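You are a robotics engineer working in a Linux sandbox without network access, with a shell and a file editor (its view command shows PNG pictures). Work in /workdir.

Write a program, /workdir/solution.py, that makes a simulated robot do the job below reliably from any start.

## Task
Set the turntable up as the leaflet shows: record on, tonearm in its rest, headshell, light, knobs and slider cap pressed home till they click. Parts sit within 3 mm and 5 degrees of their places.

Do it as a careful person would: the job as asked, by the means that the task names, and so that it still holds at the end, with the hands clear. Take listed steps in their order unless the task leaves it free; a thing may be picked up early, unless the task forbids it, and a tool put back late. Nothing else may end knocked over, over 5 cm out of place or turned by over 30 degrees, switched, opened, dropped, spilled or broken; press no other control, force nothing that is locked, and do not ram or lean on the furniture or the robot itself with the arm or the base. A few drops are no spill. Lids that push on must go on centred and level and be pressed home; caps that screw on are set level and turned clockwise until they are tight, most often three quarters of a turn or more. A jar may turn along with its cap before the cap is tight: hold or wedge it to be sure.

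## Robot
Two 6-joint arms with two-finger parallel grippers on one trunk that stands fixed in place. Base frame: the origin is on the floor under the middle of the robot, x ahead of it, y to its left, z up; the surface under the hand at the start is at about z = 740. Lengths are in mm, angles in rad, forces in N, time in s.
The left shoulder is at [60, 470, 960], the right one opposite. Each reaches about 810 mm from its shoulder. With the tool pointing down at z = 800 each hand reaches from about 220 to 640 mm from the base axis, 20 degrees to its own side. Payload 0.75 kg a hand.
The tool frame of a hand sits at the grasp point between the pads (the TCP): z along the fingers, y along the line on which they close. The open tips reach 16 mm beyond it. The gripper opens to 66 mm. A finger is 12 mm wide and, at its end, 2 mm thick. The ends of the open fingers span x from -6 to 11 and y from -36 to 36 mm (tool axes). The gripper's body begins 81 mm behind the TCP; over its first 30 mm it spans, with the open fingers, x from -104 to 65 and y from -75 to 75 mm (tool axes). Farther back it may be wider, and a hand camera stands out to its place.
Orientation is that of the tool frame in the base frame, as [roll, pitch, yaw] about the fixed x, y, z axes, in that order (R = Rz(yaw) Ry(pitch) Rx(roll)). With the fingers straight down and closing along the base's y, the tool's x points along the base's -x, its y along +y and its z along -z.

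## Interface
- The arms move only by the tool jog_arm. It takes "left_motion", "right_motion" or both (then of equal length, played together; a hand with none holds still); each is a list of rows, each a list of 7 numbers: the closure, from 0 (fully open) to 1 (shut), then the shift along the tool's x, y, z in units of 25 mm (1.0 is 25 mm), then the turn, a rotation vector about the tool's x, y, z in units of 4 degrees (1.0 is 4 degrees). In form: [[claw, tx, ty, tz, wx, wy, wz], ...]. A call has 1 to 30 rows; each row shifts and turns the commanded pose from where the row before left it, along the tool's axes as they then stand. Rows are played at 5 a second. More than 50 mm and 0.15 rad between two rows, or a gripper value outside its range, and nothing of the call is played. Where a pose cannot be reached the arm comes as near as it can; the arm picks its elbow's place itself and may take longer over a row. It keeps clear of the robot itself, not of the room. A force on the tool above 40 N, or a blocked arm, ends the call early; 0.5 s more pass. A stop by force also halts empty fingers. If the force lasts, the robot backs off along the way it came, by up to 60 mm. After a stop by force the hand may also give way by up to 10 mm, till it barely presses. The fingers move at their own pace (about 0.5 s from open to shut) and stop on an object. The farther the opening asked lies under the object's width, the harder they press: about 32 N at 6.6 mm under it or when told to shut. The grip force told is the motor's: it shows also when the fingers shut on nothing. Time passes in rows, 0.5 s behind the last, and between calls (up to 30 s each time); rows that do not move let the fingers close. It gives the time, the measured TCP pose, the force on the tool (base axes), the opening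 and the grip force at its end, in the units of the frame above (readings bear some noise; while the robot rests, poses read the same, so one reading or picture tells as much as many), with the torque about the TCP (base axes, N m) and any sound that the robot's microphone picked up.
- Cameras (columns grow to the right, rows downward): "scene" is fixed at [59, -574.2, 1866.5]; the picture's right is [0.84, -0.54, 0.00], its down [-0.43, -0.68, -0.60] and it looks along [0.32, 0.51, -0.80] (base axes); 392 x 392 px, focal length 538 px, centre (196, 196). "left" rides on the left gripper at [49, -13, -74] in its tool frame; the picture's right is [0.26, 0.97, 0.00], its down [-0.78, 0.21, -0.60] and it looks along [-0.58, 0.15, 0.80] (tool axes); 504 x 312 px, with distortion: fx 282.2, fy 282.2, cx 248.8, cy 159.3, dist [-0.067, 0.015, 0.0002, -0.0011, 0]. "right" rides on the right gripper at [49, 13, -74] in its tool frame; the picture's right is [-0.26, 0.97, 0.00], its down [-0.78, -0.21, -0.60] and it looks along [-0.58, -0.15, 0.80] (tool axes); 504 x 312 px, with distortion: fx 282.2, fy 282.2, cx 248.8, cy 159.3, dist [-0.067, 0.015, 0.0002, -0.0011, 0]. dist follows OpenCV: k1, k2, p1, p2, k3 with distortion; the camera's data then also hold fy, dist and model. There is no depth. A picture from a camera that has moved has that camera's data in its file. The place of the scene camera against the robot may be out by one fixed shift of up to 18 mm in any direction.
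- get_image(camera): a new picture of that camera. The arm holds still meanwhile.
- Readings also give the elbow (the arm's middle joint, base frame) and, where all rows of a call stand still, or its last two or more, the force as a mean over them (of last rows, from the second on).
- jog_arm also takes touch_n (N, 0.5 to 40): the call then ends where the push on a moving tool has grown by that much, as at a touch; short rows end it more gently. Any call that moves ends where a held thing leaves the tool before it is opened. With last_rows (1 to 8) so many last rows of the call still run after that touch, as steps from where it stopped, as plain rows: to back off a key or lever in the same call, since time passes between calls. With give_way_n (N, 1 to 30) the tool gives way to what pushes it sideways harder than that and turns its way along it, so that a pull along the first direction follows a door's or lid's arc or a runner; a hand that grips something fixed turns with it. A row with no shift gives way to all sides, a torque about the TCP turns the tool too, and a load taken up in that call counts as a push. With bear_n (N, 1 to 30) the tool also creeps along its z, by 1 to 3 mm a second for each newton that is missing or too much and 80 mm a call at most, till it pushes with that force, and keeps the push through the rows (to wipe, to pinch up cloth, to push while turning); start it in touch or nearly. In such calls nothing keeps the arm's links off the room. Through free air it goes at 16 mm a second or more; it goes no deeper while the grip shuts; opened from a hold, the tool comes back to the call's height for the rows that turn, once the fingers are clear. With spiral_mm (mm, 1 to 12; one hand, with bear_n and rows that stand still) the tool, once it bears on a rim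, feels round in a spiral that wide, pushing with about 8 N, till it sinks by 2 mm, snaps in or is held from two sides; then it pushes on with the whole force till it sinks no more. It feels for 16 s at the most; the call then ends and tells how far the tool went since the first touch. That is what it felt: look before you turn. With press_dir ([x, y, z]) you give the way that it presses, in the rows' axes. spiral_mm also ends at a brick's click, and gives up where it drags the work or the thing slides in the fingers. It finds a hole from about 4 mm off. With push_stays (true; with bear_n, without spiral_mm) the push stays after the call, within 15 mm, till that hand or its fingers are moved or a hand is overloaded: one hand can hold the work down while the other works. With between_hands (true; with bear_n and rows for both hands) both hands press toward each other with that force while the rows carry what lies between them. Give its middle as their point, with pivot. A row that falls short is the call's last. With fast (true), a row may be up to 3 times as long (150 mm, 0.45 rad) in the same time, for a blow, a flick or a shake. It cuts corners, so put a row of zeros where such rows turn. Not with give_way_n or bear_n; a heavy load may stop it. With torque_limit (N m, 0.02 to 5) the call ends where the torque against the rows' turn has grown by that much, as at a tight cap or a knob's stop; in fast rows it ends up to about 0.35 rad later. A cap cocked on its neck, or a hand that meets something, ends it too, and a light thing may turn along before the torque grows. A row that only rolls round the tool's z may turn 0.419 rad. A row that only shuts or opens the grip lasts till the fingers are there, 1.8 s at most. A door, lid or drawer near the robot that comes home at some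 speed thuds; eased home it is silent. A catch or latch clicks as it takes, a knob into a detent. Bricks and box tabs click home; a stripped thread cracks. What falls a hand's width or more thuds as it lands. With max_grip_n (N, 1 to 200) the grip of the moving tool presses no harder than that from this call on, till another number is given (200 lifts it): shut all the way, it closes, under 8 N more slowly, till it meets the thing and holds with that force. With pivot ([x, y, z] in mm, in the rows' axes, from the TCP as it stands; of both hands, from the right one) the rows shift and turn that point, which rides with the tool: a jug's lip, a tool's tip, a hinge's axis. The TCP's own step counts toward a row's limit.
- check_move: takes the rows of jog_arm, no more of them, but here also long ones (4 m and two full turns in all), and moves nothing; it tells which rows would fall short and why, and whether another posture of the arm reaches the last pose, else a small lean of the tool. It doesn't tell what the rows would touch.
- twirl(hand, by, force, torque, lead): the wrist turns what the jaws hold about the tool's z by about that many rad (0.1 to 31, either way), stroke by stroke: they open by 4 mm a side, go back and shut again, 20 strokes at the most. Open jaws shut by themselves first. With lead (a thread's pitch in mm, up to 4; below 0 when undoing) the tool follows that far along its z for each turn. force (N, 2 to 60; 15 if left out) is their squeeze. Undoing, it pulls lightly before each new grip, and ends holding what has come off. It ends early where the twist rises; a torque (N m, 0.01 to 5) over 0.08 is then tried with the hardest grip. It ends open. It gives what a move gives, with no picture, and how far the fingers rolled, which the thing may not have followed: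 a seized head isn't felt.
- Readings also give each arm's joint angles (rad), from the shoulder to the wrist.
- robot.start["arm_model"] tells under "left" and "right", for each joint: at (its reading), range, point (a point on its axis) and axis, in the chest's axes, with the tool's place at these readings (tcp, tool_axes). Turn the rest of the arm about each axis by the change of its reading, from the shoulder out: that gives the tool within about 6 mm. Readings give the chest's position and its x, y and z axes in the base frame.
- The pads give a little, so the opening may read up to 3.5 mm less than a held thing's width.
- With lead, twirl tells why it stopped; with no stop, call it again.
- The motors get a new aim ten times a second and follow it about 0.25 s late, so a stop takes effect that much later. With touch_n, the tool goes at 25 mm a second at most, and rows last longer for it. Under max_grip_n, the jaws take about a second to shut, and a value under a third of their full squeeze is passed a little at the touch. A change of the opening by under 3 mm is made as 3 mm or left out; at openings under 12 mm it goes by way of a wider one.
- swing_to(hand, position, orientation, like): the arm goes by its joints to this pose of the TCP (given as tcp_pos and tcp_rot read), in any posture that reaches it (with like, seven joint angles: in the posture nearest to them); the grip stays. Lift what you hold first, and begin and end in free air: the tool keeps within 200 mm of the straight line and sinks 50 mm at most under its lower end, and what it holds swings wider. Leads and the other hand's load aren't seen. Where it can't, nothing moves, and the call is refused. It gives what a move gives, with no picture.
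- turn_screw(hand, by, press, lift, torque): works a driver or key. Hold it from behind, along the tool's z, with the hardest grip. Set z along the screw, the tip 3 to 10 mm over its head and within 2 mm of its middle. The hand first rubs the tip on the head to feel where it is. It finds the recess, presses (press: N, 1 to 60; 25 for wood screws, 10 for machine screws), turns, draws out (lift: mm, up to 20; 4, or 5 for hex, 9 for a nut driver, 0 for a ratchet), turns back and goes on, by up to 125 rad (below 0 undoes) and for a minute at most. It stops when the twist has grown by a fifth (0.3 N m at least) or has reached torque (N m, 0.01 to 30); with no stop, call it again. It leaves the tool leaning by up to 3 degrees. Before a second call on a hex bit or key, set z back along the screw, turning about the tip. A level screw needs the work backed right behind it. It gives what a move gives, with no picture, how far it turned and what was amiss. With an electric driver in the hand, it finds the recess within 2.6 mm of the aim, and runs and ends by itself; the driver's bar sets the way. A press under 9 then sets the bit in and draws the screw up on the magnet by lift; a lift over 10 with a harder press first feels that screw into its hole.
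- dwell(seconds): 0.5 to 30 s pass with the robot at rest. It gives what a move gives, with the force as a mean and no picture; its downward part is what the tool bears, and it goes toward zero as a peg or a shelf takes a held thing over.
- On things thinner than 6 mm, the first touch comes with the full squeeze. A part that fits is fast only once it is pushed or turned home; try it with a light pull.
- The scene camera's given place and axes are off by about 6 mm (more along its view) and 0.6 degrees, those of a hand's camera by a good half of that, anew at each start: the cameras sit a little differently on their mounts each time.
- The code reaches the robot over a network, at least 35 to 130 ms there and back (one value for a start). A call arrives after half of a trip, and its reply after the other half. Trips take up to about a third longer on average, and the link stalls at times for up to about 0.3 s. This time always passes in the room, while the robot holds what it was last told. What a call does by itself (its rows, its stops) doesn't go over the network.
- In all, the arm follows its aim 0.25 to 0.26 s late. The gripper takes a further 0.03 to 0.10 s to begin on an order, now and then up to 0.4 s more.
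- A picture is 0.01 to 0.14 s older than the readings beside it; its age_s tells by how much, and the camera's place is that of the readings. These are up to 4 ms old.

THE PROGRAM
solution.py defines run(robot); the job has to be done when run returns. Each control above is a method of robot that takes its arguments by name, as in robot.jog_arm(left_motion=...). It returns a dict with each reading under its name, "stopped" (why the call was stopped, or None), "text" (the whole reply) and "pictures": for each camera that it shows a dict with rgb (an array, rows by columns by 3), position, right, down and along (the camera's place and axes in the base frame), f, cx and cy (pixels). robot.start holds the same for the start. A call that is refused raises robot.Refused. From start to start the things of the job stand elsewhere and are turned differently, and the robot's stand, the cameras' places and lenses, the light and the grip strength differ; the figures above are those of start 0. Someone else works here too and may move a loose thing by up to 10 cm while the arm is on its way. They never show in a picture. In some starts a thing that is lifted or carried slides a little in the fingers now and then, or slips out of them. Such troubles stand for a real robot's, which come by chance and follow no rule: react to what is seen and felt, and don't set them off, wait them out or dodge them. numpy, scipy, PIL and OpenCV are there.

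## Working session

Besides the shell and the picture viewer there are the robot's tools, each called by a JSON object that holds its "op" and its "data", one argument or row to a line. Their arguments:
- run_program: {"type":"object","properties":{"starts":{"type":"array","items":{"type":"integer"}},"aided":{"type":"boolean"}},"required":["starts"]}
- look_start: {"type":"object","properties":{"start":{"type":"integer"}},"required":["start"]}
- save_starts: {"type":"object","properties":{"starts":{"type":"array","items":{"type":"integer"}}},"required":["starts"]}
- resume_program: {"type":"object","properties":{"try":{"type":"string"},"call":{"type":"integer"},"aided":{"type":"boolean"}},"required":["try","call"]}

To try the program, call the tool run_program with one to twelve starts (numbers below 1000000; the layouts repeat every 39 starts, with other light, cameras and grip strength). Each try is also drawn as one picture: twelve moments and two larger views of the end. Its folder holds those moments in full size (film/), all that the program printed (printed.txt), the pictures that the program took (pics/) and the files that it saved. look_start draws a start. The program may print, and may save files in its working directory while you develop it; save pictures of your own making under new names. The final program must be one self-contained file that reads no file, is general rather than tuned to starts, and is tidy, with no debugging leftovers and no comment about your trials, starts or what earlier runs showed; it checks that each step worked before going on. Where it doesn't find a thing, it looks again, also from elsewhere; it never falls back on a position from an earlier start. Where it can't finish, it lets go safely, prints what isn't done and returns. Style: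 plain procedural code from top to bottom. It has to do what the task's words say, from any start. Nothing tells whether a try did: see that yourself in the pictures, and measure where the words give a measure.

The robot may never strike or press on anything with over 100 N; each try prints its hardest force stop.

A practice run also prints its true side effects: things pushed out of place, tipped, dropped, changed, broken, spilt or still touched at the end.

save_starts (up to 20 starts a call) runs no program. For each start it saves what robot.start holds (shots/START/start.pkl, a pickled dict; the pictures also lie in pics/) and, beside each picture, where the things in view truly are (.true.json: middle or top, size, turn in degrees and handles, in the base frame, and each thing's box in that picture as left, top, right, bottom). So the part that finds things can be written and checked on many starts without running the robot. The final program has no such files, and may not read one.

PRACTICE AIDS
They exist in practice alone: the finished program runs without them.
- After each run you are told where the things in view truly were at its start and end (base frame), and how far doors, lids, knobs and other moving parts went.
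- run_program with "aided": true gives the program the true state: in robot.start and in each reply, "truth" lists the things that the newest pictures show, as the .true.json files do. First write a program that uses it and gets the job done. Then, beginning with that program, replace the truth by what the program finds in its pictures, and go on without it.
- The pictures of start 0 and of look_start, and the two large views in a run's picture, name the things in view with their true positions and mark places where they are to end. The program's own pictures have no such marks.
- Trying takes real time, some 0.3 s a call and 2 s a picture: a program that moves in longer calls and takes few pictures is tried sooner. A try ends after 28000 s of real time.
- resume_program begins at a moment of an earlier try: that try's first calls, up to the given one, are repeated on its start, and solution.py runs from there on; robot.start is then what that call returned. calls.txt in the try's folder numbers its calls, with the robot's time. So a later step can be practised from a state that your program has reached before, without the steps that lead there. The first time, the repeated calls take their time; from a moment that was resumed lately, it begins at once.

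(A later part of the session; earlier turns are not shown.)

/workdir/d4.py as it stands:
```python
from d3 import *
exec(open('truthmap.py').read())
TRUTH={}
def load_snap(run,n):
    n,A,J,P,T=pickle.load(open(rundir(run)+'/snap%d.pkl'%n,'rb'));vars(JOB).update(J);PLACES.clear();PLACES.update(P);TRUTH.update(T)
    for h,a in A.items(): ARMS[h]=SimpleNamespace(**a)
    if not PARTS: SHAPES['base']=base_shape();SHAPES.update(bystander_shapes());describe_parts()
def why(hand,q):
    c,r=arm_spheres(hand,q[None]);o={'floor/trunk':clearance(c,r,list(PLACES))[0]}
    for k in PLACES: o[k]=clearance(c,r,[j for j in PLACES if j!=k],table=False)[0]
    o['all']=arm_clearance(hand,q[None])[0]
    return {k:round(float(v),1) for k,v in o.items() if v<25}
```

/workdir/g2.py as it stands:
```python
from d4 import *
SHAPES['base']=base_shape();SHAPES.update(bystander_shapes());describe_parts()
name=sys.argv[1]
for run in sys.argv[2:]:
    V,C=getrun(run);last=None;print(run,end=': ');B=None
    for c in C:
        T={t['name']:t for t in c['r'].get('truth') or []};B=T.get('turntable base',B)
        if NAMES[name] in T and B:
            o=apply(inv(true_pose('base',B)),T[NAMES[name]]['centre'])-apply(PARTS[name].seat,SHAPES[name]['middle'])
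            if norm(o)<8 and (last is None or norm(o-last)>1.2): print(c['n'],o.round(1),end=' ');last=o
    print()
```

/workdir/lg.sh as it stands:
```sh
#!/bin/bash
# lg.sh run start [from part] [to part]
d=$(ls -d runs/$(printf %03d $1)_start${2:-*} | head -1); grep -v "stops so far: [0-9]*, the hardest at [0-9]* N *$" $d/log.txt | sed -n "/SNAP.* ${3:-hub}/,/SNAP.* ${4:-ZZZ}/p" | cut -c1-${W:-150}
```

View /workdir/v/a1.png

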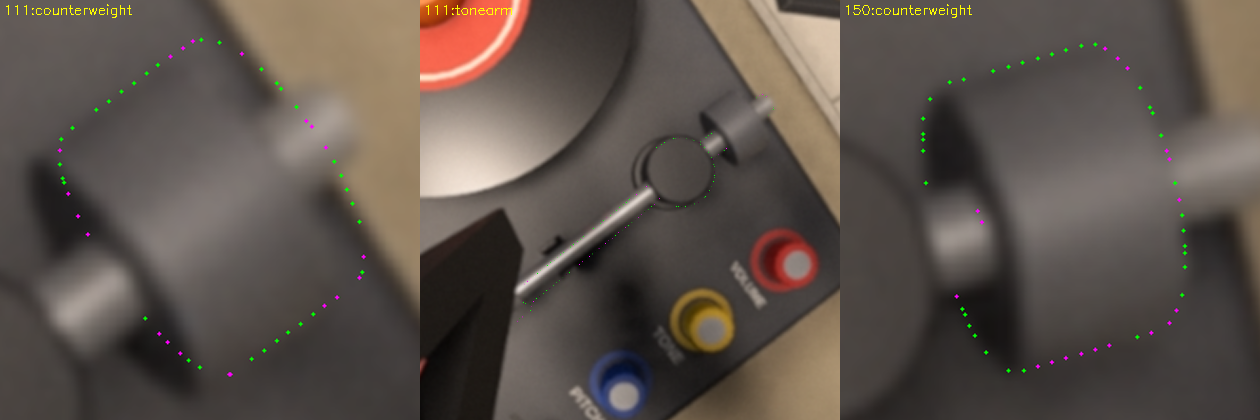

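View /workdir/v/a.png

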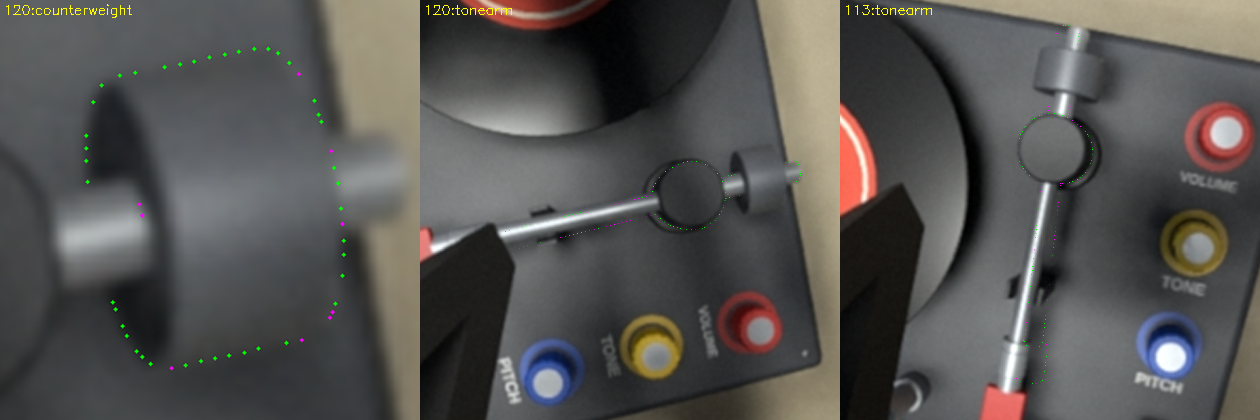

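```bash
cd /workdir; ./lg.sh 41 152 counterweight "red knob" | head -90 | cut -c1-140; python g2.py counterweight 41_152 41_122 41_141 41_138
```

```text
SNAP 314 counterweight
 314  533 PLAN counterweight inf 
 314  533 PLAN counterweight inf 
 314  533 PLAN counterweight inf 
 314  533 PLAN counterweight 39.5 R68/23(cam above)+L45/52(cam below)
 314  533 PLAN counterweight 5.1 R30/48(cam above)
 314  533 PLAN counterweight 6.8 R30/56(cam above)
 320  548 base v58 support 0.91 count 417 surprise 1.4
 322  553 settled miss [0.4 -0.4 -0.3 -0.1 0.3 -0.1]
 323  554 shut width 5.6 wanted 5.9 miss [-0.5 -0.2 -0.2 0.0 0.0 0.1]
 324  555 tow done 3.3 n 2.5 miss [0.1 -0.1 -0.2 -0.4 0.5 -0.0] force [15.4 14.4 -5.8]
 325  557 tow done 11.8 n 2.5 miss [1.0 -1.0 -0.3 -0.6 0.4 -0.1] force [14.9 14.7 -5.8]
 326  558 tow done 19.6 n 2.5 miss [1.7 -1.7 -0.2 -0.5 0.3 -0.1] force [14.8 15.3 -6.0]
 327  560 tow done 27.9 n 2.5 miss [2.4 -2.4 -0.2 -0.4 0.3 -0.1] force [14.8 16.1 -5.8]
 328  561 tow done 38.0 n 2.5 miss [2.9 -2.9 -0.1 -0.4 0.2 -0.2] force [14.3 15.9 -5.9]
 329  562 tow done 45.1 n 5.0 miss [3.4 -3.4 -0.2 -0.6 0.4 -0.2] force [14.5 16.0 -5.4]
 330  564 tow done 53.8 n 5.0 miss [3.8 -3.8 -0.3 -0.4 0.1 -0.2] force [13.5 16.3 -6.1]
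 331  565 tow done 63.6 n 5.0 miss [4.3 -4.3 -0.4 -0.3 -0.0 -0.3] force [14.2 16.4 -5.4]
 332  566 tow done 70.4 n 7.5 miss [4.4 -4.4 -0.2 -0.3 0.1 -0.5] force [13.7 16.0 -5.5]
 333  568 tow done 84.9 n 7.5 miss [4.9 -4.9 -0.3 -0.3 -0.0 -0.0] force [13.4 16.4 -5.1]
 334  569 tow done 93.4 n 7.5 miss [5.2 -5.2 -0.4 -0.3 -0.1 -0.1] force [13.4 16.3 -5.2]
 341  581 base v59 support 0.97 count 405 surprise 0.1
 341  581 towed thing base wanted [-19.7 -20.1 0.0] way [-15.0 -15.5 0.0] turn -4.3
 341  581 PLAN counterweight 4.6 R30/48(cam above)
 347  588 counterweight v60 support 0.99 count 74 surprise 0.6
 349  592 settled miss [-0.5 0.2 0.7 0.0 0.3 0.1]
 350  594 shut width 27.1 wanted 28 miss [-1.8 0.7 0.5 -0.3 0.1 0.1]
 352  596 counterweight v61 support 0.83 count 86 surprise 1.9
 352  596 hold change [0.4 1.0 0.2 0.1 -1.1 -0.3]
 352  596 PLAN counterweight 3.3 R49/49(cam above)
 356  600 base v62 support 0.98 count 47 surprise 1.5
 361  606 base v63 support 0.87 count 315 surprise 0.7
 362  606 counterweight v64 support 0.96 count 80 surprise 0.5
 362  606 hold change [-0.0 -0.0 0.1 -0.1 0.4 0.1]
 362  606 base v64 support 0.95 count 19 surprise 1.3
 362  606 counterweight v63 support 0.00 count 0 surprise 0.0
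 362  606 tonearm v64 support 0.74 count 112 surprise 3.1
 362  606 host change [-0.3 -0.2 -0.5 -1.1 -1.6 0.3]
 369  616 close miss [0.8 0.6 -0.0 -0.2 -0.2 0.5]
 372  621 stuck goal 15.1 left 18.0 miss [0.1 1.2 -0.1 -0.0 -0.1 0.3]
 374  629 stuck goal 10.2 left 13.5 miss [0.1 1.2 -0.3 -0.2 -0.1 0.5]
 376  638 stuck goal 6.0 left 9.3 miss [0.1 1.6 -0.3 0.2 -0.0 0.3]
 379  648 stuck goal 0 left 2.7 miss [0.0 0.7 -0.4 0.3 -0.0 0.2]
 380  654 in left 0.5 miss [-0.5 -0.1 -0.1 0.1 -0.4 0.3]
 381  654 counterweight v65 support 0.74 count 82 surprise 0.6
 381  654 hold change [-0.1 -0.2 -0.3 -0.1 -1.6 0.3]
 381  654 base v65 support 0.95 count 112 surprise 1.5
 381  654 tonearm v65 support 0.89 count 138 surprise 3.7
 381  654 host change [0.2 0.0 0.8 -1.1 -2.7 0.1]
 381  654 trim left -1.1
 387  660 counterweight v66 support 0.75 count 78 surprise 0.7
 387  660 hold change [0.0 -0.3 0.1 0.2 0.3 -0.2]
 387  660 base v66 support 0.96 count 120 surprise 0.6
 387  660 tonearm v66 support 0.91 count 136 surprise 2.9
 387  660 host change [0.2 0.1 0.5 -0.6 -2.0 -0.2]
 387  660 trim left 0.8
 391  667 base v67 support 0.88 count 267 surprise 1.2
 391  667 counterweight v67 support 0.95 count 78 surprise 1.7
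 391  667 result off [0.4 2.3 -0.5] tilt 1.5
     TRUE counterweight [-0.87  3.29 -1.3 ] tilt 88 yaw -2
SNAP 391 headshell
 391  667 PLAN headshell 2.1 R23/22(cam below)
 398  678 headshell v68 support 0.84 count 157 surprise 1.2
 403  685 settled miss [-0.7 1.0 -0.0 0.0 0.2 0.2]
 404  687 shut width 16.8 wanted 18 miss [0.2 0.8 -0.1 -0.0 -0.0 0.1]
 406  689 headshell v69 support 0.80 count 125 surprise 1.9
 406  689 hold change [0.5 -0.7 -0.7 0.5 -0.1 -0.2]
 406  689 PLAN headshell 1.1 R22/22(cam below)
 410  693 base v70 support 0.89 count 223 surprise 2.1
 412  695 headshell v71 support 0.71 count 133 surprise 0.9
 412  695 hold change [0.1 0.2 -0.5 0.3 0.5 0.2]
 412  695 base v71 support 0.78 count 219 surprise 1.4
 412  695 tonearm v71 support 0.93 count 150 surprise 2.1
 412  695 host change [-0.4 -0.5 0.3 -2.2 0.9 -0.1]
 414  699 close miss [-0.6 -0.6 0.2 -0.2 0.1 -0.2]
 415  701 stuck goal 5.0 left 9.7 miss [-0.0 -1.8 2.9 0.2 -0.5 -0.3]
 417  709 stuck goal 3.8 left 9.8 miss [0.1 -0.9 4.7 0.6 -0.9 -0.3]
 419  717 stuck goal 3.8 left 9.7 miss [0.1 -0.3 3.6 0.3 -0.6 -0.1]
 421  726 stuck goal 3.7 left 8.7 miss [0.0 -1.0 3.5 0.2 -0.6 -0.1]
 422  732 in left 6.4 miss [6.7 1.2 2.5 0.3 0.3 -0.0]
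 427  739 base v72 support 0.92 count 215 surprise 0.8
 433  747 close miss [0.2 0.6 0.9 0.1 -0.1 0.1]
 441  759 press n 17.5 left 0.9 miss [1.2 0.9 -0.9 -0.0 -0.1 0.2] force [-4.6 2.2 15.4]
     call 444 jog_arm heard: snap snap
 444  764 press n 10.0 left -1.2 miss [-1.1 2.4 -2.5 -0.4 0.5 0.6] force [-16.0 -9.4 1.5]
 451  776 base v73 support 0.93 count 302 surprise 0.9
 451  776 headshell v73 support 0.88 count 134 surprise 3.6
 451  776 result off [0.4 -0.2 -0.4] tilt 2.9
     TRUE headshell [-0.11  0.02 -0.83] tilt 91 yaw 0
SNAP 451 red knob
41_152: 378 [-1.   4.3 -0.3] 379 [-0.8  2.3 -0.3] 380 [-1.6  0.2 -0.3] 382 [-1.9  3.2 -1.3] 383 [-0.8  2.3 -1.3] 388 [-1.8  2.2  0.7] 389 [-0.9  3.3 -1.3] 421 [ 0.1  3.4 -0.3] 443 [-0.5  3.2 -1.3] 449 [ 0.5  2.3 -0.3] 735 [0.3 1.4 7.7] 736 [-0.9  3.3 -0.3] 
41_122: 343 [ 1.6  5.4 -0.3] 344 [ 1.1  1.4 -0.3] 351 [ 0.9 -0.6  0.7] 352 [ 1.   0.4 -1.3] 428 [ 0.   0.5 -0.3] 430 [ 0.2  2.5 -0.3] 723 [-0.9  1.6 -0.3] 740 [1.8 7.3 1.7] 741 [ 0.1  1.5 -0.3] 743 [-0.1 -0.5 -0.3] 
41_141: 363 [1.  7.  0.7] 364 [0.  2.  0.7] 366 [ 0.  -1.   0.7] 368 [ 0.  -2.  -0.3] 403 [-1.  -1.  -0.3] 407 [ 0.  -1.  -1.3] 429 [ 0.  -2.  -0.3] 562 [-1.  -1.  -0.3] 565 [ 0.3 -0.9 -0.3] 567 [-0.3  0.2 -0.3] 569 [-1.   1.4 -0.3] 570 [ 1.1  0.6 -0.3] 571 [-0.3  1.6 -0.3] 573 [-0.7  2.8 -0.3] 
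41_138: 364 [2.  7.  1.7] 365 [1.8 1.  0.7] 367 [ 1.7 -1.   1.7] 368 [ 0.7 -1.   4.7] 369 [ 0.8 -0.   5.7] 370 [0.8 1.  4.7] 374 [-0.2  2.  -1.3] 428 [ 0.8  1.  -0.3] 464 [-0.2  2.  -0.3] 800 [0.9 5.  2.7] 801 [0.8 1.  2.7] 803 [ 0.8 -0.   1.7] 810 [ 0.7 -1.  -0.3] 
```

```bash
cd /workdir; for d in runs/03[5-9]_start* runs/04*_start*; do awk -v d=$d '/^SNAP/{p=$3} p=="counterweight" && /trim left/{t=t" "$5} p=="counterweight" && /result off/{r=$0; sub(/.*result off/,"",r)} p=="counterweight" && /TRUE counterweight/{s=$0; sub(/.*counterweight/,"",s); print d, "trim" t, "| res" r, "| true" s; t="";p=""}' $d/log.txt; done | cut -c6-150
```

```text
035_start1 trim 3.1 -0.0 | res [0.0 -0.5 -0.5] tilt 0.9 | true [-0.05 -0.76 -2.8 ] tilt 92 yaw -180
035_start2 trim 1.0 -0.3 | res [1.4 -0.0 0.5] tilt 0.9 | true [-0.39  1.21 -2.8 ] tilt 88 yaw -1
035_start3 trim 1.6 1.6 1.2 0.1 | res [0.4 1.0 -0.1] tilt 1.5 | true [-0.11  2.14 -2.8 ] tilt 88 yaw -1
035_start5 trim -0.6 | res [-0.1 -1.7 -0.5] tilt 2.5 | true [ 0.75 -1.59 -1.8 ] tilt 91 yaw -180
038_start42 trim 1.1 0.5 | res [-0.1 -0.0 -0.7] tilt 2.5 | true [-1.01  0.09 -2.8 ] tilt 89 yaw 0
038_start47 trim -0.2 | res [0.0 -0.1 -0.9] tilt 1.1 | true [-1.02 -0.48 -2.8 ] tilt 92 yaw -180
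038_start52 trim 0.8 | res [0.4 0.9 -0.8] tilt 1.2 | true [ 0.   1.  -2.8] tilt 91 yaw 179
038_start54 trim 0.6 | res [0.4 -0.4 -0.1] tilt 0.9 | true [ 0.31  0.08 -2.8 ] tilt 91 yaw 179
039_start103 trim -6.9 -1.0 -1.1 -1.3 0.3 | res [-0.1 -0.3 -1.0] tilt 1.2 | true [ 0.31  0.08 -1.3 ] tilt 91 yaw -179
039_start105 trim 2.4 -2.3 0.9 -1.3 -2.7 -4.1 -1.0 0.2 | res [0.4 -0.7 -1.0] tilt 2.2 | true [ 0.72 -1.   -1.3 ] tilt 91 yaw 179
039_start78 trim 2.1 0.1 | res [0.6 0.5 -0.2] tilt 0.5 | true [-0.61  1.01 -1.3 ] tilt 91 yaw -180
039_start88 trim 1.5 -0.1 | res [0.5 -0.2 -0.4] tilt 1.8 | true [-0.37  0.74 -1.3 ] tilt 88 yaw -2
039_start89 trim 1.2 0.3 | res [-0.3 0.7 0.2] tilt 0.9 | true [-0.21  1.03 -1.3 ] tilt 89 yaw 0
039_start92 trim 0.2 | res [-0.3 1.7 -0.3] tilt 1.1 | true [-0.   1.  -0.3] tilt 91 yaw -179
039_start97 trim 2.6 -0.1 | res [0.3 -0.8 -0.9] tilt 2.1 | true [-0.34 -0.98 -1.3 ] tilt 88 yaw 0
040_start136 trim 1.6 -0.4 | res [0.0 -1.1 -0.9] tilt 0.4 | true [-0.34 -0.98 -0.3 ] tilt 90 yaw 0
041_start117 trim 0.7 | res [0.4 1.2 -0.1] tilt 1.2 | true [-0.61  1.01 -1.3 ] tilt 92 yaw -180
041_start122 trim 1.7 0.4 | res [0.0 0.6 -0.9] tilt 0.3 | true [ 0.99  0.39 -1.3 ] tilt 92 yaw -180
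041_start122 trim 1.5 -0.1 | res [-0.2 -0.7 -0.4] tilt 2.8 | true [-0.12 -0.48 -0.3 ] tilt 90 yaw 179
041_start127 trim 0.4 | res [0.1 2.6 -1.2] tilt 8.7 | true [ 0.25  0.92 -1.3 ] tilt 88 yaw -3
041_start128 trim 2.9 -0.1 | res [-0.5 1.5 0.5] tilt 1.1 | true [-0.21  1.03 -1.3 ] tilt 88 yaw -179
041_start131 trim -1.4 -1.0 -0.4 | res [-0.2 0.9 -0.3] tilt 1.9 | true [ 0.37 -0.01 -1.3 ] tilt 91 yaw -180
041_start138 trim 1.7 0.9 | res [0.7 2.2 0.5] tilt 0.8 | true [-0.17  2.03 -1.3 ] tilt 88 yaw -1
041_start138 trim 1.4 0.4 | res [0.7 -0.6 0.3] tilt 1.7 | true [ 0.72 -1.   -0.3 ] tilt 90 yaw 0
041_start141 trim 2.7 -0.6 | res [0.6 -2.1 -0.5] tilt 0.3 | true [ 0.  -2.  -0.3] tilt 90 yaw 0
041_start144 trim 0.8 | res [-0.1 1.0 -1.3] tilt 1.1 | true [-0.21  1.03 -1.3 ] tilt 92 yaw -180
041_start147 trim 1.2 -0.2 | res [0.2 -0.5 -0.6] tilt 1.3 | true [ 0.89 -0.25 -1.3 ] tilt 89 yaw -2
041_start152 trim -1.1 0.8 | res [0.4 2.3 -0.5] tilt 1.5 | true [-0.87  3.29 -1.3 ] tilt 88 yaw -2
041_start182 trim 0.9 0.6 | res [0.7 0.3 -0.2] tilt 1.3 | true [ 0.99  0.19 -1.3 ] tilt 88 yaw -2
```

```bash
cd /workdir; ./lg.sh 41 141 "blue knob" | grep -v " base v" | head -120 | cut -c1-140
```

```text
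SNAP 496 blue knob
 496  826 PLAN blue knob 0.6 R7/7(cam above)
     MOVED 498 blue knob [10. 52.  1.] turn 9 tilt 0
     MOVED 499 blue knob [ 3. 19. -1.] turn 0 tilt 0
 501  833 blue knob v85 support 0.00 count 119 surprise 0.1
 501  833 blue knob v85 support 0.00 count 120 surprise 0.3
 501  833 SETBACK why Missing('blue knob')
 505  838 PLAN blue knob 0.6 R0/0(cam above)
 509  843 blue knob v87 support 0.98 count 123 surprise 0.4
 513  850 settled miss [0.8 -0.4 0.6 -0.0 -0.3 0.2]
 514  851 shut width 19.8 wanted 21 miss [-0.2 -0.8 0.0 -0.1 -0.0 0.1]
 516  853 blue knob v88 support 0.94 count 131 surprise 1.3
 516  853 hold change [-0.6 0.6 -0.1 -0.2 1.1 -0.2]
 516  853 PLAN blue knob 0.4 R1/1(cam below)
 522  860 blue knob v90 support 0.88 count 136 surprise 0.3
 522  860 hold change [0.4 0.0 0.2 -0.2 0.2 -0.1]
 528  868 close miss [-0.0 -0.0 0.3 0.2 0.2 -0.0]
 529  870 stuck goal 7.2 left 10.6 miss [-0.8 -0.2 -0.0 -0.2 0.1 -0.1]
 530  876 in left 5.1 miss [-0.2 0.5 -5.1 0.0 -0.2 -0.0]
     call 539 jog_arm heard: snap snap
 539  890 press n 25.0 left 0.3 miss [0.0 0.5 -0.3 0.1 -0.1 0.1] force [7.8 3.7 17.7]
 543  896 blue knob v91 support 0.90 count 121 surprise 0.4
 543  896 result off [-0.2 0.2 -0.6] tilt 0.6
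     TRUE blue knob [ 0.   0.  -0.4] tilt 0 yaw -44
SNAP 543 cap
 548  904 cap v92 support 1.00 count 54 surprise 0.7
 548  904 cap v92 support 1.00 count 54 surprise 0.7
 552  911 cap v93 support 0.99 count 86 surprise 0.9
 552  911 cap v93 support 0.80 count 70 surprise 0.8
 552  911 ends votes [83.0 60.4]
 552  911 PLAN cap inf 
 552  911 PLAN cap 11.6 R*53/37(cam above)
 552  911 PLAN cap 11.6 R*53/37(cam above)
 552  911 PLAN cap 11.7 R*53/37(cam above)
 552  911 PLAN cap inf 
 552  911 PLAN cap inf 
 560  950 settled miss [-0.0 0.7 -0.3 -0.2 -0.1 0.2]
 561  952 shut width 17.2 wanted 17.9 miss [-0.2 0.4 -0.3 -0.3 -0.1 0.0]
 562  953 tow done 5.1 n 0.0 miss [-0.1 -0.1 0.2 0.5 0.3 0.1] force [11.4 -16.0 -6.4]
 563  954 tow done 13.2 n 0.0 miss [-0.6 -0.6 0.1 0.5 0.4 0.1] force [11.4 -16.2 -6.2]
 564  956 tow done 19.7 n 0.0 miss [-0.7 -0.7 0.0 0.5 0.5 0.0] force [10.8 -16.2 -5.9]
 565  957 tow done 27.3 n 0.0 miss [-1.0 -1.0 -0.0 0.6 0.5 -0.0] force [10.7 -15.7 -5.6]
 566  958 tow done 35.3 n 0.0 miss [-1.2 -1.2 0.1 0.5 0.4 -0.1] force [11.3 -15.8 -6.2]
 567  960 tow done 43.2 n 0.0 miss [-1.7 -1.7 0.1 0.6 0.4 -0.2] force [11.6 -15.8 -6.2]
 568  961 tow done 51.0 n 0.0 miss [-1.9 -1.9 0.0 0.6 0.4 -0.3] force [11.0 -15.2 -6.3]
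 569  962 tow done 59.8 n 0.0 miss [-2.4 -2.4 -0.0 0.5 0.4 -0.4] force [11.4 -15.1 -6.2]
 570  964 tow done 68.2 n 0.0 miss [-2.9 -2.9 0.0 0.5 0.4 -0.4] force [10.6 -14.0 -6.3]
 571  965 tow done 73.3 n 0.0 miss [-3.0 -3.0 -0.2 0.3 0.3 -0.3] force [11.7 -15.1 -7.7]
 572  967 tow done 78.7 n 0.0 miss [-3.3 -3.3 0.0 0.3 0.3 0.0] force [11.8 -14.8 -7.2]
 573  968 tow done 83.1 n 2.5 miss [-3.4 -3.4 -0.1 0.4 0.4 0.1] force [12.6 -15.1 -7.5]
 574  969 tow done 87.8 n 5.0 miss [-3.7 -3.7 -0.0 0.2 0.6 0.0] force [12.6 -14.6 -8.0]
 575  971 tow done 93.1 n 5.0 miss [-3.7 -3.7 -0.3 0.1 0.6 0.0] force [12.5 -14.2 -7.1]
 584  982 towed thing base wanted [-28.5 28.1 0.0] way [-22.0 16.5 0.0] turn -8.9
 584  982 PLAN cap 11.7 R*53/37(cam above)
 591  993 cap v97 support 0.92 count 95 surprise 0.7
 595 1000 settled miss [0.2 0.9 -0.3 -0.0 -0.1 0.0]
 596 1001 shut width 25.5 wanted 22.0 miss [0.5 0.7 -0.1 -0.2 -0.2 0.2]
 597 1003 SETBACK why Setback("the fingers didn't shut on the cap as they should")
 599 1007 PLAN cap 13.3 R*37/52(cam above)
 604 1014 cap v98 support 0.96 count 100 surprise 0.7
 606 1018 settled miss [0.3 0.6 -0.1 0.0 0.0 -0.0]
 607 1020 shut width 26.5 wanted 22.0 miss [-0.1 0.4 0.1 -0.0 0.1 -0.0]
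 608 1021 SETBACK why Setback("the fingers didn't shut on the cap as they should")
 610 1026 PLAN cap 13.3 R*37/52(cam below)
 615 1034 cap v99 support 0.88 count 91 surprise 0.7
 617 1038 settled miss [-0.7 -0.7 0.0 -0.0 -0.0 0.0]
 618 1039 shut width 26.5 wanted 22.0 miss [-1.9 -1.5 -1.0 -0.3 0.3 0.3]
 619 1041 SETBACK why Setback("the fingers didn't shut on the cap as they should")
 621 1046 PLAN cap 13.7 R*52/37(cam above)
 626 1054 cap v100 support 0.88 count 97 surprise 1.0
 628 1058 settled miss [-0.2 0.9 -0.2 -0.0 -0.1 0.0]
 629 1060 shut width 25.5 wanted 22.0 miss [0.2 -0.7 -0.6 -0.2 -0.1 -0.0]
 630 1061 SETBACK why Setback("the fingers didn't shut on the cap as they should")
 632 1066 PLAN cap 15.1 R*37/52(cam below)
 637 1075 cap v101 support 0.91 count 88 surprise 0.7
 639 1079 settled miss [-0.6 -0.5 -0.3 -0.1 -0.1 -0.2]
 640 1081 shut width 26.5 wanted 22.0 miss [-0.5 -3.0 -0.9 -0.0 0.2 -0.3]
 641 1082 SETBACK why Setback("the fingers didn't shut on the cap as they should")
 643 1087 PLAN cap 15.2 R*44/45(cam above)
 643 1087 PLAN cap inf 
 643 1087 PLAN cap inf 
 643 1087 PLAN cap 15.5 R*52/37(cam above)
 643 1087 PLAN cap 14.9 R*44/45(cam above)
 643 1087 PLAN cap 15.3 R*37/52(cam above)
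 643 1087 PLAN cap inf 
 643 1087 PLAN cap inf 
 648 1122 cap v102 support 0.98 count 99 surprise 1.2
 651 1128 settled miss [-0.8 -0.2 -0.8 0.0 -0.2 -0.0]
 652 1129 shut width 26.5 wanted 22.0 miss [-1.9 -1.4 -1.8 -0.3 0.3 0.2]
 653 1130 SETBACK why Setback("the fingers didn't shut on the cap as they should")
 655 1135 PLAN cap 16.9 R*44/45(cam above)
 655 1135 PLAN cap inf 
 655 1135 PLAN cap inf 
 655 1135 PLAN cap 17.6 R*52/37(cam above)
 655 1135 PLAN cap 16.9 R*44/45(cam above)
 655 1135 PLAN cap 17.2 R*37/52(cam below)
 655 1135 PLAN cap inf 
 655 1135 PLAN cap inf 
 659 1168 cap v103 support 0.97 count 100 surprise 0.8
 661 1172 settled miss [-0.5 0.3 -0.6 -0.1 -0.0 -0.0]
 662 1174 shut width 26.5 wanted 22.0 miss [-0.1 -2.2 -0.6 0.1 -0.1 -0.1]
 663 1175 SETBACK why Setback("the fingers didn't shut on the cap as they should")
 665 1180 PLAN cap 17.3 R*37/52(cam below)
 665 1180 PLAN cap inf 
 665 1180 PLAN cap inf 
 665 1180 PLAN cap 19.7 R*52/37(cam above)
 665 1180 PLAN cap 17.2 R*37/52(cam below)
 665 1180 PLAN cap inf 
 665 1180 PLAN cap inf 
 665 1180 PLAN cap inf 
 669 1214 cap v104 support 0.00 count 0 surprise 0.0
 669 1214 cap v104 support 0.00 count 0 surprise 0.0
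 669 1214 SETBACK why Missing('cap')
 679 1228 cap v107 support 0.78 count 71 surprise 1.0
 679 1228 cap v107 support 0.99 count 85 surprise 1.2
 682 1234 cap v108 support 0.69 count 82 surprise 1.1
 682 1234 cap v108 support 0.97 count 65 surprise 1.1
 682 1234 ends votes [51.2 87.3]
 682 1234 PLAN cap 19.7 R*38/52(cam below)
 682 1234 PLAN cap inf 
```

```bash
cd /workdir; for d in runs/03[3-9]_start* runs/04*_start*; do awk -v d=$d '/PLAN/{pl=$0} /shut width/{if(pl ~ /PLAN [a-z ]* [0-9.]* [LR]\*/){p=pl; sub(/.*PLAN/,"",p); s=$0; sub(/.*shut/,"",s); sub(/miss.*/,"",s); o=1}} o&&/hold change|SETBACK/{h=$0; sub(/.*(change|why)/,"",h); print d, substr(p,1,28), s, h; o=0}' $d/log.txt; done | cut -c6-150 | grep -v 041_start141
```

```text
039_start104  record 10.7 L*24/84(cam abo  width 3.1 wanted 2   [0.7 0.2 0.7 2.4 -3.6 -2.5]
039_start105  light 11.7 R*23/67(cam belo  width 12.3 wanted 13.7   [4.7 3.6 1.0 10.2 2.0 -20.5]
039_start78  light 10.8 L*38/52(cam abov  width 12.0 wanted 13.7   [-2.8 -1.3 2.6 -14.5 -1.1 -18.2]
039_start97  light 9.4 R*23/67(cam below  width 12.2 wanted 13.7   [2.1 1.3 0.2 4.7 -0.2 -12.0]
040_start143  record 30.4 L*15/84(cam abo  width 17.3 wanted 18   Setback("the record isn't in the fingers")
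041_start127  record 28.3 L*6/84(cam belo  width 17.5 wanted 18   [-0.1 -0.7 0.8 -0.2 -1.4 -0.3]
041_start182  record 30.5 L*14/84(cam abo  width 17.4 wanted 18   [0.2 -1.6 2.8 0.2 2.0 -0.3]
```

```bash
cd /workdir; ./lg.sh 41 142 hub record | grep -v "tow done" | head -150 | cut -c1-130
```

```text
SNAP 84 hub
  84   89 PLAN hub 0.8 L22/22(cam above)
     MOVED 86 turntable base [52. 83.  0.] turn 0 tilt 0
  89  127 hub v28 support 0.99 count 438 surprise 2.6
  92  132 settled miss [0.1 0.1 -0.9 0.2 0.2 0.1]
  93  134 shut width 35.0 wanted 36 miss [0.2 -0.0 -1.1 0.3 0.1 -0.1]
  95  136 hub v29 support 0.96 count 450 surprise 1.7
  95  136 hold change [0.5 -0.1 -1.0 -0.3 0.2 -0.2]
  95  136 PLAN hub 0.6 L22/22(cam above)
  99  141 base v30 support 0.06 count 119 surprise 0.6
  99  141 base v30 support 0.06 count 110 surprise 2.4
  99  141 SETBACK why Missing('base')
 100  141 hub v31 support 0.88 count 446 surprise 0.4
 100  141 hold change [-0.2 -0.0 -0.2 -0.3 -0.4 -0.2]
 118  159 base v36 support 0.98 count 498 surprise 0.4
 118  159 PLAN hub 0.5 L22/22(cam above)
 124  171 base v37 support 1.00 count 48 surprise 1.7
 129  178 base v38 support 0.86 count 297 surprise 0.5
 130  178 hub v39 support 0.87 count 430 surprise 3.8
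 130  178 hold change [-0.8 0.1 2.0 0.5 -3.0 0.2]
 130  178 base v39 support 0.92 count 36 surprise 1.0
 130  178 hub v38 support 0.93 count 107 surprise 0.4
 130  178 aside change [0.3 -0.0 -0.3 -0.0 -0.5 -0.0]
 134  184 close miss [-0.3 0.6 -0.6 -0.1 0.2 -0.1]
 135  185 stuck goal 12.1 left 15.5 miss [0.8 1.0 0.0 0.1 0.0 -0.1]
 138  196 in left -0.1 miss [-0.9 -1.7 0.1 -0.3 0.0 -0.2]
 140  199 press n 5.0 left -0.5 miss [-1.2 -1.3 0.5 0.0 -0.0 -0.2] force [-0.2 1.8 9.3]
 144  205 base v40 support 0.91 count 58 surprise 1.8
 144  205 hub v40 support 0.92 count 421 surprise 1.5
 144  205 result off [1.4 -1.8 -3.3] tilt 0.1
     TRUE hub [ 0.39  0.23 -0.25] tilt 0 yaw -78
SNAP 144 platter
 144  205 PLAN platter 1.8 L8/7(cam above)
 151  216 platter v41 support 0.85 count 596 surprise 1.0
 151  216 platter v41 support 0.73 count 578 surprise 1.4
 151  216 platter v41 support 0.74 count 578 surprise 1.1
 151  216 platter v41 support 0.73 count 588 surprise 1.3
 151  216 platter v41 support 0.72 count 589 surprise 1.4
 151  216 platter v41 support 0.71 count 598 surprise 1.1
 151  216 platter v41 support 0.85 count 596 surprise 1.8
 151  216 platter v41 support 0.85 count 596 surprise 0.1
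 151  216 platter v41 support 0.85 count 596 surprise 1.8
 151  216 platter v41 support 0.66 count 596 surprise 1.4
 151  216 platter v41 support 0.70 count 582 surprise 1.6
 151  216 platter v41 support 0.72 count 582 surprise 1.3
 151  216 platter v41 support 0.75 count 571 surprise 1.2
 155  224 settled miss [0.2 -0.3 0.9 0.2 0.0 -0.3]
 156  225 shut width 55.8 wanted 55.4 miss [0.2 -0.3 1.1 0.2 -0.0 -0.3]
 158  227 platter v42 support 0.81 count 536 surprise 1.1
 158  227 hold change [0.2 0.7 -0.5 0.5 -0.0 0.3]
 158  227 PLAN platter 0.8 L8/8(cam above)
 162  235 base v43 support 1.00 count 17 surprise 1.3
 164  237 platter v44 support 0.78 count 537 surprise 0.5
 164  237 hold change [-0.7 -0.1 0.1 -0.3 0.5 -0.4]
 164  237 base v44 support 1.00 count 16 surprise 1.3
 164  237 hub v44 support 0.87 count 228 surprise 4.5
 164  237 host change [1.9 -0.6 -2.8 0.0 -0.1 70.2]
 170  246 close miss [-0.3 -0.4 -0.5 -0.1 0.1 0.1]
 173  251 stuck goal 0.8 left 3.9 miss [-0.4 0.2 0.0 0.1 0.1 0.1]
 175  259 stuck goal 0 left 4.0 miss [-0.4 0.1 0.0 0.2 0.2 0.1]
 177  267 stuck goal 0 left 3.8 miss [-1.1 0.5 0.0 0.2 0.3 0.0]
 179  275 stuck goal 0 left 3.7 miss [-0.3 -0.1 0.0 0.1 0.1 -0.1]
 181  284 stuck goal 0 left 3.6 miss [-0.4 -0.2 0.0 0.0 0.2 -0.2]
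 183  292 stuck goal 0 left 3.6 miss [-0.4 0.3 0.0 -0.1 0.2 -0.0]
 183  292 SETBACK why Setback("the part doesn't go in")
 186  297 platter v45 support 0.77 count 535 surprise 0.2
 186  297 hold change [0.1 0.1 -0.0 0.2 0.0 0.0]
 186  297 PLAN platter 0.8 L7/7(cam above)
 186  297 swing refused q [0.8 0.9 0.9 -0.1 1.3 -2.6] to [0.7 0.8 0.9 0.0 1.3 2.7]
 192  320 base v46 support 0.91 count 91 surprise 1.7
 197  327 base v47 support 0.93 count 212 surprise 0.5
 198  327 platter v48 support 0.82 count 551 surprise 3.5
 198  327 hold change [0.5 -0.1 6.9 -0.1 -0.1 1.1]
 198  327 base v48 support 0.97 count 171 surprise 1.8
 198  327 platter v47 support 0.95 count 519 surprise 1.5
 198  327 aside change [-0.1 0.4 -0.3 0.0 0.2 0.0]
 198  327 hub v48 support 0.89 count 226 surprise 7.3
 198  327 host change [1.1 0.2 -2.4 -0.3 0.1 70.2]
 202  334 close miss [-0.2 0.6 0.7 -0.2 -0.0 0.1]
 205  339 stuck goal 0 left 3.0 miss [-0.5 0.3 -0.0 -0.1 0.0 0.0]
 207  347 stuck goal 0 left 2.9 miss [-0.3 0.2 -0.0 -0.1 0.1 -0.2]
 209  355 stuck goal 0 left 2.9 miss [-0.1 0.4 0.0 -0.0 -0.1 -0.2]
 211  363 stuck goal 0 left 2.9 miss [-0.2 0.4 0.0 -0.0 0.3 0.1]
 213  371 stuck goal 0 left 2.8 miss [-0.0 0.4 0.0 -0.0 0.1 -0.0]
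 215  379 stuck goal 0 left 2.9 miss [0.1 0.3 0.0 -0.0 -0.1 0.1]
 215  379 SETBACK why Setback("the part doesn't go in")
 218  383 platter v49 support 0.83 count 549 surprise 0.9
 218  383 hold change [-0.2 0.5 0.3 0.1 0.3 0.1]
 218  383 PLAN platter 2.1 L7/7(cam above)+L7/7(cam below)
 224  396 platter v50 support 0.78 count 545 surprise 0.6
 224  396 hold change [0.1 0.2 -0.1 0.3 -0.1 0.5]
 226  400 down miss [-1.9 -0.4 -1.4 0.2 0.1 -0.1]
 230  406 platter v51 support 0.89 count 607 surprise 1.8
 230  406 platter v51 support 0.78 count 593 surprise 0.8
 230  406 platter v51 support 0.75 count 601 surprise 0.5
 230  406 platter v51 support 0.74 count 606 surprise 0.4
 230  406 platter v51 support 0.73 count 611 surprise 0.4
 230  406 platter v51 support 0.72 count 609 surprise 0.5
 230  406 platter v51 support 0.89 count 606 surprise 1.8
 230  406 platter v51 support 0.88 count 606 surprise 0.2
 230  406 platter v51 support 0.88 count 606 surprise 1.8
 230  406 platter v51 support 0.71 count 603 surprise 0.3
 230  406 platter v51 support 0.71 count 603 surprise 0.6
 230  406 platter v51 support 0.73 count 607 surprise 0.5
 230  406 platter v51 support 0.76 count 597 surprise 0.5
 230  406 PLAN platter 1.8 L7/7(cam below)
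 236  416 platter v52 support 0.84 count 595 surprise 0.7
 236  416 platter v52 support 0.73 count 579 surprise 1.6
 236  416 platter v52 support 0.72 count 586 surprise 1.5
 236  416 platter v52 support 0.73 count 590 surprise 1.5
 236  416 platter v52 support 0.74 count 593 surprise 1.4
 236  416 platter v52 support 0.74 count 597 surprise 1.5
 236  416 platter v52 support 0.72 count 594 surprise 1.3
 236  416 platter v52 support 0.85 count 595 surprise 0.0
 236  416 platter v52 support 0.85 count 595 surprise 1.8
 236  416 platter v52 support 0.69 count 597 surprise 1.3
 236  416 platter v52 support 0.69 count 594 surprise 1.3
 236  416 platter v52 support 0.72 count 582 surprise 1.3
 236  416 platter v52 support 0.73 count 588 surprise 1.4
 245  430 settled miss [0.4 -2.0 0.5 -0.2 -0.2 0.2]
 246  431 shut width 55.8 wanted 55.4 miss [0.7 -1.8 0.6 -0.1 -0.3 -0.1]
 248  433 platter v53 support 0.85 count 517 surprise 2.5
 248  433 hold change [-0.1 -1.4 -0.5 0.4 0.1 0.2]
 248  433 PLAN platter 0.9 L8/8(cam below)
 253  440 base v54 support 0.00 count 0 surprise 0.0
 255  442 platter v55 support 0.83 count 518 surprise 0.2
 255  442 hold change [0.3 -0.0 -0.0 -0.0 0.1 -0.1]
 255  442 base v55 support 1.00 count 17 surprise 0.6
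 255  442 hub v55 support 0.85 count 155 surprise 5.6
 255  442 host change [-0.1 -1.4 -2.4 -0.1 -0.2 70.2]
 262  452 close miss [-0.3 0.5 0.4 -0.1 -0.2 0.4]
 265  458 stuck goal 0 left 2.9 miss [0.6 -0.3 0.0 -0.0 -0.1 0.1]
 267  466 stuck goal 0 left 2.9 miss [0.6 -0.2 0.0 0.0 0.1 0.0]
 269  474 stuck goal 0 left 2.9 miss [0.7 -0.2 0.0 0.1 -0.1 0.2]
 271  482 stuck goal 0 left 3.0 miss [0.6 -0.4 0.0 -0.0 -0.2 0.0]
 273  490 stuck goal 0 left 3.0 miss [1.0 0.2 0.0 0.1 -0.0 -0.1]
 275  499 stuck goal 0 left 3.0 miss [0.7 0.2 0.0 0.2 -0.0 0.0]
 275  499 SETBACK why Setback("the part doesn't go in")
 278  503 platter v56 support 0.83 count 517 surprise 0.5
 278  503 hold change [-0.2 -0.0 0.0 0.1 1.5 0.2]
 278  503 PLAN platter 0.8 L10/10(cam below)
 281  506 base v57 support 0.79 count 33 surprise 0.5
 287  513 base v58 support 0.93 count 236 surprise 0.3
 288  513 platter v59 support 0.84 count 517 surprise 0.1
 288  513 hold change [0.1 0.0 0.0 -0.0 0.0 -0.0]
 288  513 base v59 support 0.79 count 26 surprise 0.7
 288  513 platter v58 support 0.92 count 495 surprise 1.2
 288  513 aside change [-0.5 -0.3 -0.2 -0.3 -0.2 0.2]
 288  513 hub v59 support 0.81 count 118 surprise 4.0
 288  513 host change [0.7 -0.9 -3.0 0.1 -0.4 70.2]
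```

```bash
cd /workdir; ./lg.sh 41 142 slipmat | grep -v -E "tow done| v[0-9]+ support" | head -100 | cut -c1-130; grep -n "\.round" src/*.py
```

```text
SNAP 387 slipmat
 387  736 PLAN slipmat 3.2 L0/84(cam above)
 399  754 settled miss [-0.8 0.3 0.3 0.2 -0.1 -0.2]
 400  755 shut width 1.4 wanted 2 miss [-1.3 0.3 0.3 0.2 0.0 -0.2]
 402  758 hold change [0.5 1.3 -0.9 0.4 6.0 -1.0]
 402  758 PLAN slipmat 3.4 L84/84(cam below)
 404  763 swing refused q [0.4 -0.0 1.8 0.0 0.3 -0.5] to [0.8 0.6 2.2 0.2 -1.1 1.5]
 410  786 hold change [-0.3 -0.4 -1.6 -0.8 0.5 0.3]
 414  790 host change [1.4 -1.8 -3.3 0.0 -0.1 70.2]
 414  790 disc change [-7.6 2.0 2.5 -0.1 0.0 0.4] off [2.7 -3.8 38.5]
 422  801 close miss [0.1 -0.0 0.0 0.0 0.1 0.2]
 423  801 host change [1.4 -1.8 -3.3 0.0 -0.1 70.2]
 423  801 disc change [-0.3 0.2 0.1 0.1 0.0 0.1] off [-0.2 -0.2 26.4]
 424  803 stuck goal 8.4 left 13.1 miss [-1.0 1.2 0.0 0.6 0.3 0.0]
 426  811 in left 1.0 miss [0.9 1.2 -1.0 0.1 0.1 0.1]
 430  817 result off [0.2 -0.4 -1.4] tilt 0.2
     TRUE slipmat [0.39 0.23 0.5 ] tilt 0 yaw -40
SNAP 430 adapter
 430  817 PLAN adapter 1.7 L7/7(cam above)
 440  834 settled miss [0.4 -0.6 -0.0 -0.1 -0.1 -0.2]
 441  836 shut width 36.2 wanted 37.4 miss [0.6 -0.8 0.1 -0.1 -0.2 0.2]
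 443  838 hold change [0.2 0.3 -0.5 0.5 1.2 0.2]
 443  838 PLAN adapter 1.2 L6/6(cam above)
 449  846 hold change [-0.0 -0.1 -0.3 -0.6 0.1 0.0]
 449  846 host change [1.4 -1.8 -3.3 0.0 -0.1 70.2]
 451  849 close miss [-0.4 0.5 -0.1 0.1 0.2 0.0]
 452  851 stuck goal 16.6 left 21.6 miss [-0.1 1.6 0.0 0.4 0.4 -0.1]
 456  863 stuck goal 0 left 2.8 miss [1.4 1.1 0.0 0.1 -0.0 -0.0]
 458  871 stuck goal 0 left 2.8 miss [1.2 1.2 0.0 0.2 -0.0 -0.1]
 460  879 stuck goal 0 left 2.9 miss [1.6 0.9 0.0 0.2 0.1 -0.1]
 462  888 stuck goal 0 left 2.7 miss [1.4 0.9 0.0 0.0 -0.2 -0.1]
 464  896 stuck goal 0 left 2.7 miss [1.5 1.1 0.0 -0.1 0.0 -0.1]
 464  896 SETBACK why Setback("the part doesn't go in")
     MOVED 465 slipmat [-1.  0. 30.] turn 0 tilt 1
 467  900 hold change [-0.1 0.0 -0.0 0.1 0.5 0.1]
 467  900 PLAN adapter 1.3 L6/6(cam above)
 467  900 swing refused q [0.8 0.9 0.9 -0.1 1.3 -2.6] to [0.7 0.9 0.8 0.0 1.4 2.7]
     MOVED 467 slipmat [ 2.  0. -9.] turn 30 tilt 16
 480  932 hold change [0.1 0.0 -0.0 0.3 -0.2 0.0]
 480  932 aside change [1.9 0.1 -1.3 0.3 1.0 0.1]
 480  932 host change [1.4 -1.8 -3.3 0.0 -0.1 70.2]
 492  948 close miss [1.7 3.8 -3.6 1.0 -0.1 0.1]
 493  950 stuck goal 20.1 left 26.1 miss [2.0 5.0 0.0 0.6 0.2 0.3]
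 495  958 stuck goal 20.2 left 26.3 miss [2.3 5.3 0.0 0.3 0.4 0.6]
 497  967 stuck goal 20.0 left 26.0 miss [2.2 6.0 0.0 0.5 0.5 0.4]
 499  975 stuck goal 19.6 left 25.4 miss [3.0 5.7 0.0 0.4 0.3 0.3]
     MOVED 499 slipmat [ -2.   2. -22.] turn 0 tilt 0
 501  984 stuck goal 17.7 left 23.6 miss [3.0 6.6 0.0 0.5 0.4 0.2]
 503  992 stuck goal 17.3 left 23.2 miss [2.6 7.0 0.0 0.4 0.5 0.7]
 503  992 SETBACK why Setback("the part doesn't go in")
 506  996 hold change [2.6 0.4 0.6 0.7 -8.6 0.0]
 506  996 PLAN adapter 9.1 L16/16(cam above)+L7/7(cam below)
 510 1006 hold change [-0.4 0.0 0.2 -0.1 -0.2 -0.1]
 512 1010 down miss [10.7 -8.3 -0.3 -1.4 -2.3 0.9]
 516 1017 PLAN adapter 1.7 L9/7(cam above)
 527 1033 settled miss [-0.8 0.5 0.7 0.4 0.4 0.0]
 528 1034 shut width 35.5 wanted 37.4 miss [0.7 -0.4 0.4 0.2 0.1 0.2]
 530 1036 hold change [1.3 0.3 -0.2 0.2 0.3 -0.0]
 530 1036 PLAN adapter 1.3 L7/7(cam above)
 536 1043 hold change [-0.0 -0.0 -0.4 0.3 -0.3 0.2]
 536 1043 host change [1.4 -1.8 -3.3 0.0 -0.1 70.2]
 542 1052 close miss [-0.5 -0.3 -0.7 0.2 0.0 0.0]
 543 1053 stuck goal 17.2 left 23.1 miss [-0.8 -0.1 -0.0 0.3 0.2 0.1]
 547 1065 stuck goal 0 left 2.7 miss [1.2 1.5 0.0 0.1 -0.2 0.2]
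 549 1073 stuck goal 0 left 2.6 miss [1.3 1.3 0.0 0.1 -0.2 0.4]
 551 1081 stuck goal 0 left 2.7 miss [1.3 1.3 0.0 -0.0 -0.2 0.2]
 553 1089 stuck goal 0 left 2.7 miss [1.3 1.2 0.0 -0.1 -0.1 0.4]
 555 1098 stuck goal 0 left 2.6 miss [1.2 1.5 0.0 0.2 -0.1 0.2]
 555 1098 SETBACK why Setback("the part doesn't go in")
 558 1102 hold change [-0.1 0.0 -0.0 0.1 0.3 -0.1]
 558 1102 PLAN adapter 1.5 L7/7(cam above)
 558 1102 swing refused q [0.7 0.9 0.8 0.1 1.4 2.3] to [0.8 0.9 0.8 -0.1 1.4 -2.3]
 568 1128 hold change [-0.1 -0.0 0.0 -0.2 0.7 0.0]
 568 1128 aside change [0.4 0.1 -0.9 0.1 1.4 0.1]
 568 1128 host change [1.4 -1.8 -3.3 0.0 -0.1 70.2]
 570 1132 close miss [0.4 0.5 -1.2 0.0 -0.1 0.0]
 571 1134 stuck goal 17.7 left 22.7 miss [-0.0 1.2 -0.0 0.4 0.2 0.1]
 575 1146 stuck goal 0 left 3.8 miss [1.4 1.4 -0.0 0.2 0.0 0.1]
 577 1154 stuck goal 0 left 3.7 miss [1.5 1.1 -0.0 0.2 0.1 0.1]
 579 1162 stuck goal 0 left 3.8 miss [1.3 1.3 -0.0 0.2 0.0 -0.1]
 581 1170 stuck goal 0 left 3.8 miss [1.4 1.2 -0.0 0.1 0.0 -0.1]
 583 1178 stuck goal 0 left 3.8 miss [1.6 1.2 -0.0 0.3 0.1 0.1]
 583 1178 SETBACK why Setback("the part doesn't go in")
 586 1182 hold change [-0.4 0.2 0.9 -0.0 1.5 -0.1]
 586 1182 PLAN adapter 3.2 L6/6(cam above)+L7/7(cam below)
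 590 1191 hold change [0.0 -0.1 1.4 -0.1 -0.8 0.2]
 592 1195 down miss [-0.9 -1.0 -0.5 0.2 0.3 -0.2]
 596 1202 PLAN adapter 1.7 L8/7(cam below)
 605 1216 settled miss [0.4 -0.8 0.8 -0.1 -0.0 -0.3]
 606 1218 shut width 35.2 wanted 37.4 miss [0.8 -0.3 1.0 0.0 -0.0 0.1]
 608 1220 hold change [-0.5 -0.3 -0.2 0.3 0.8 0.0]
 608 1220 PLAN adapter 1.3 L8/8(cam below)
 614 1227 hold change [0.4 0.0 -0.0 0.0 0.1 0.0]
 614 1227 host change [1.4 -1.8 -3.3 0.0 -0.1 70.2]
 617 1232 close miss [0.5 -0.2 0.0 -0.0 0.0 0.0]
 622 1241 stuck goal 0 left 2.9 miss [1.2 1.6 0.0 0.2 -0.1 0.2]
 624 1249 stuck goal 0 left 2.9 miss [1.3 1.6 -0.0 0.1 -0.1 0.1]
 626 1258 stuck goal 0 left 2.8 miss [1.3 1.8 0.0 0.3 -0.1 0.3]
 628 1266 stuck goal 0 left 2.8 miss [1.4 1.7 -0.0 0.1 -0.3 -0.0]
 630 1274 stuck goal 0 left 2.8 miss [1.3 1.8 0.0 0.2 -0.1 0.1]
src/20_shapes.py:26:                planes=np.unique(hull.equations.round(5), axis=0), middle=middle,
src/27_parts.py:54:    PARTS["platter"].round = True
src/55_travel.py:37:        points = points[np.unique(np.round(points / 12), axis=0, return_index=True)[1]]
src/70_plan.py:87:    footprint = footprint[np.unique(np.round(footprint[:, :2] / 10), axis=0, return_index=True)[1]] * [1, 1, 0]
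src/80_handle.py:159:    tilt = 0.004 if PARTS[host].round else 0.025
src/80_handle.py:163:    return base @ (shift(actual[:3, 3] - nominal[:3, 3]) if PARTS[host].round else actual @ inv(nominal))
```

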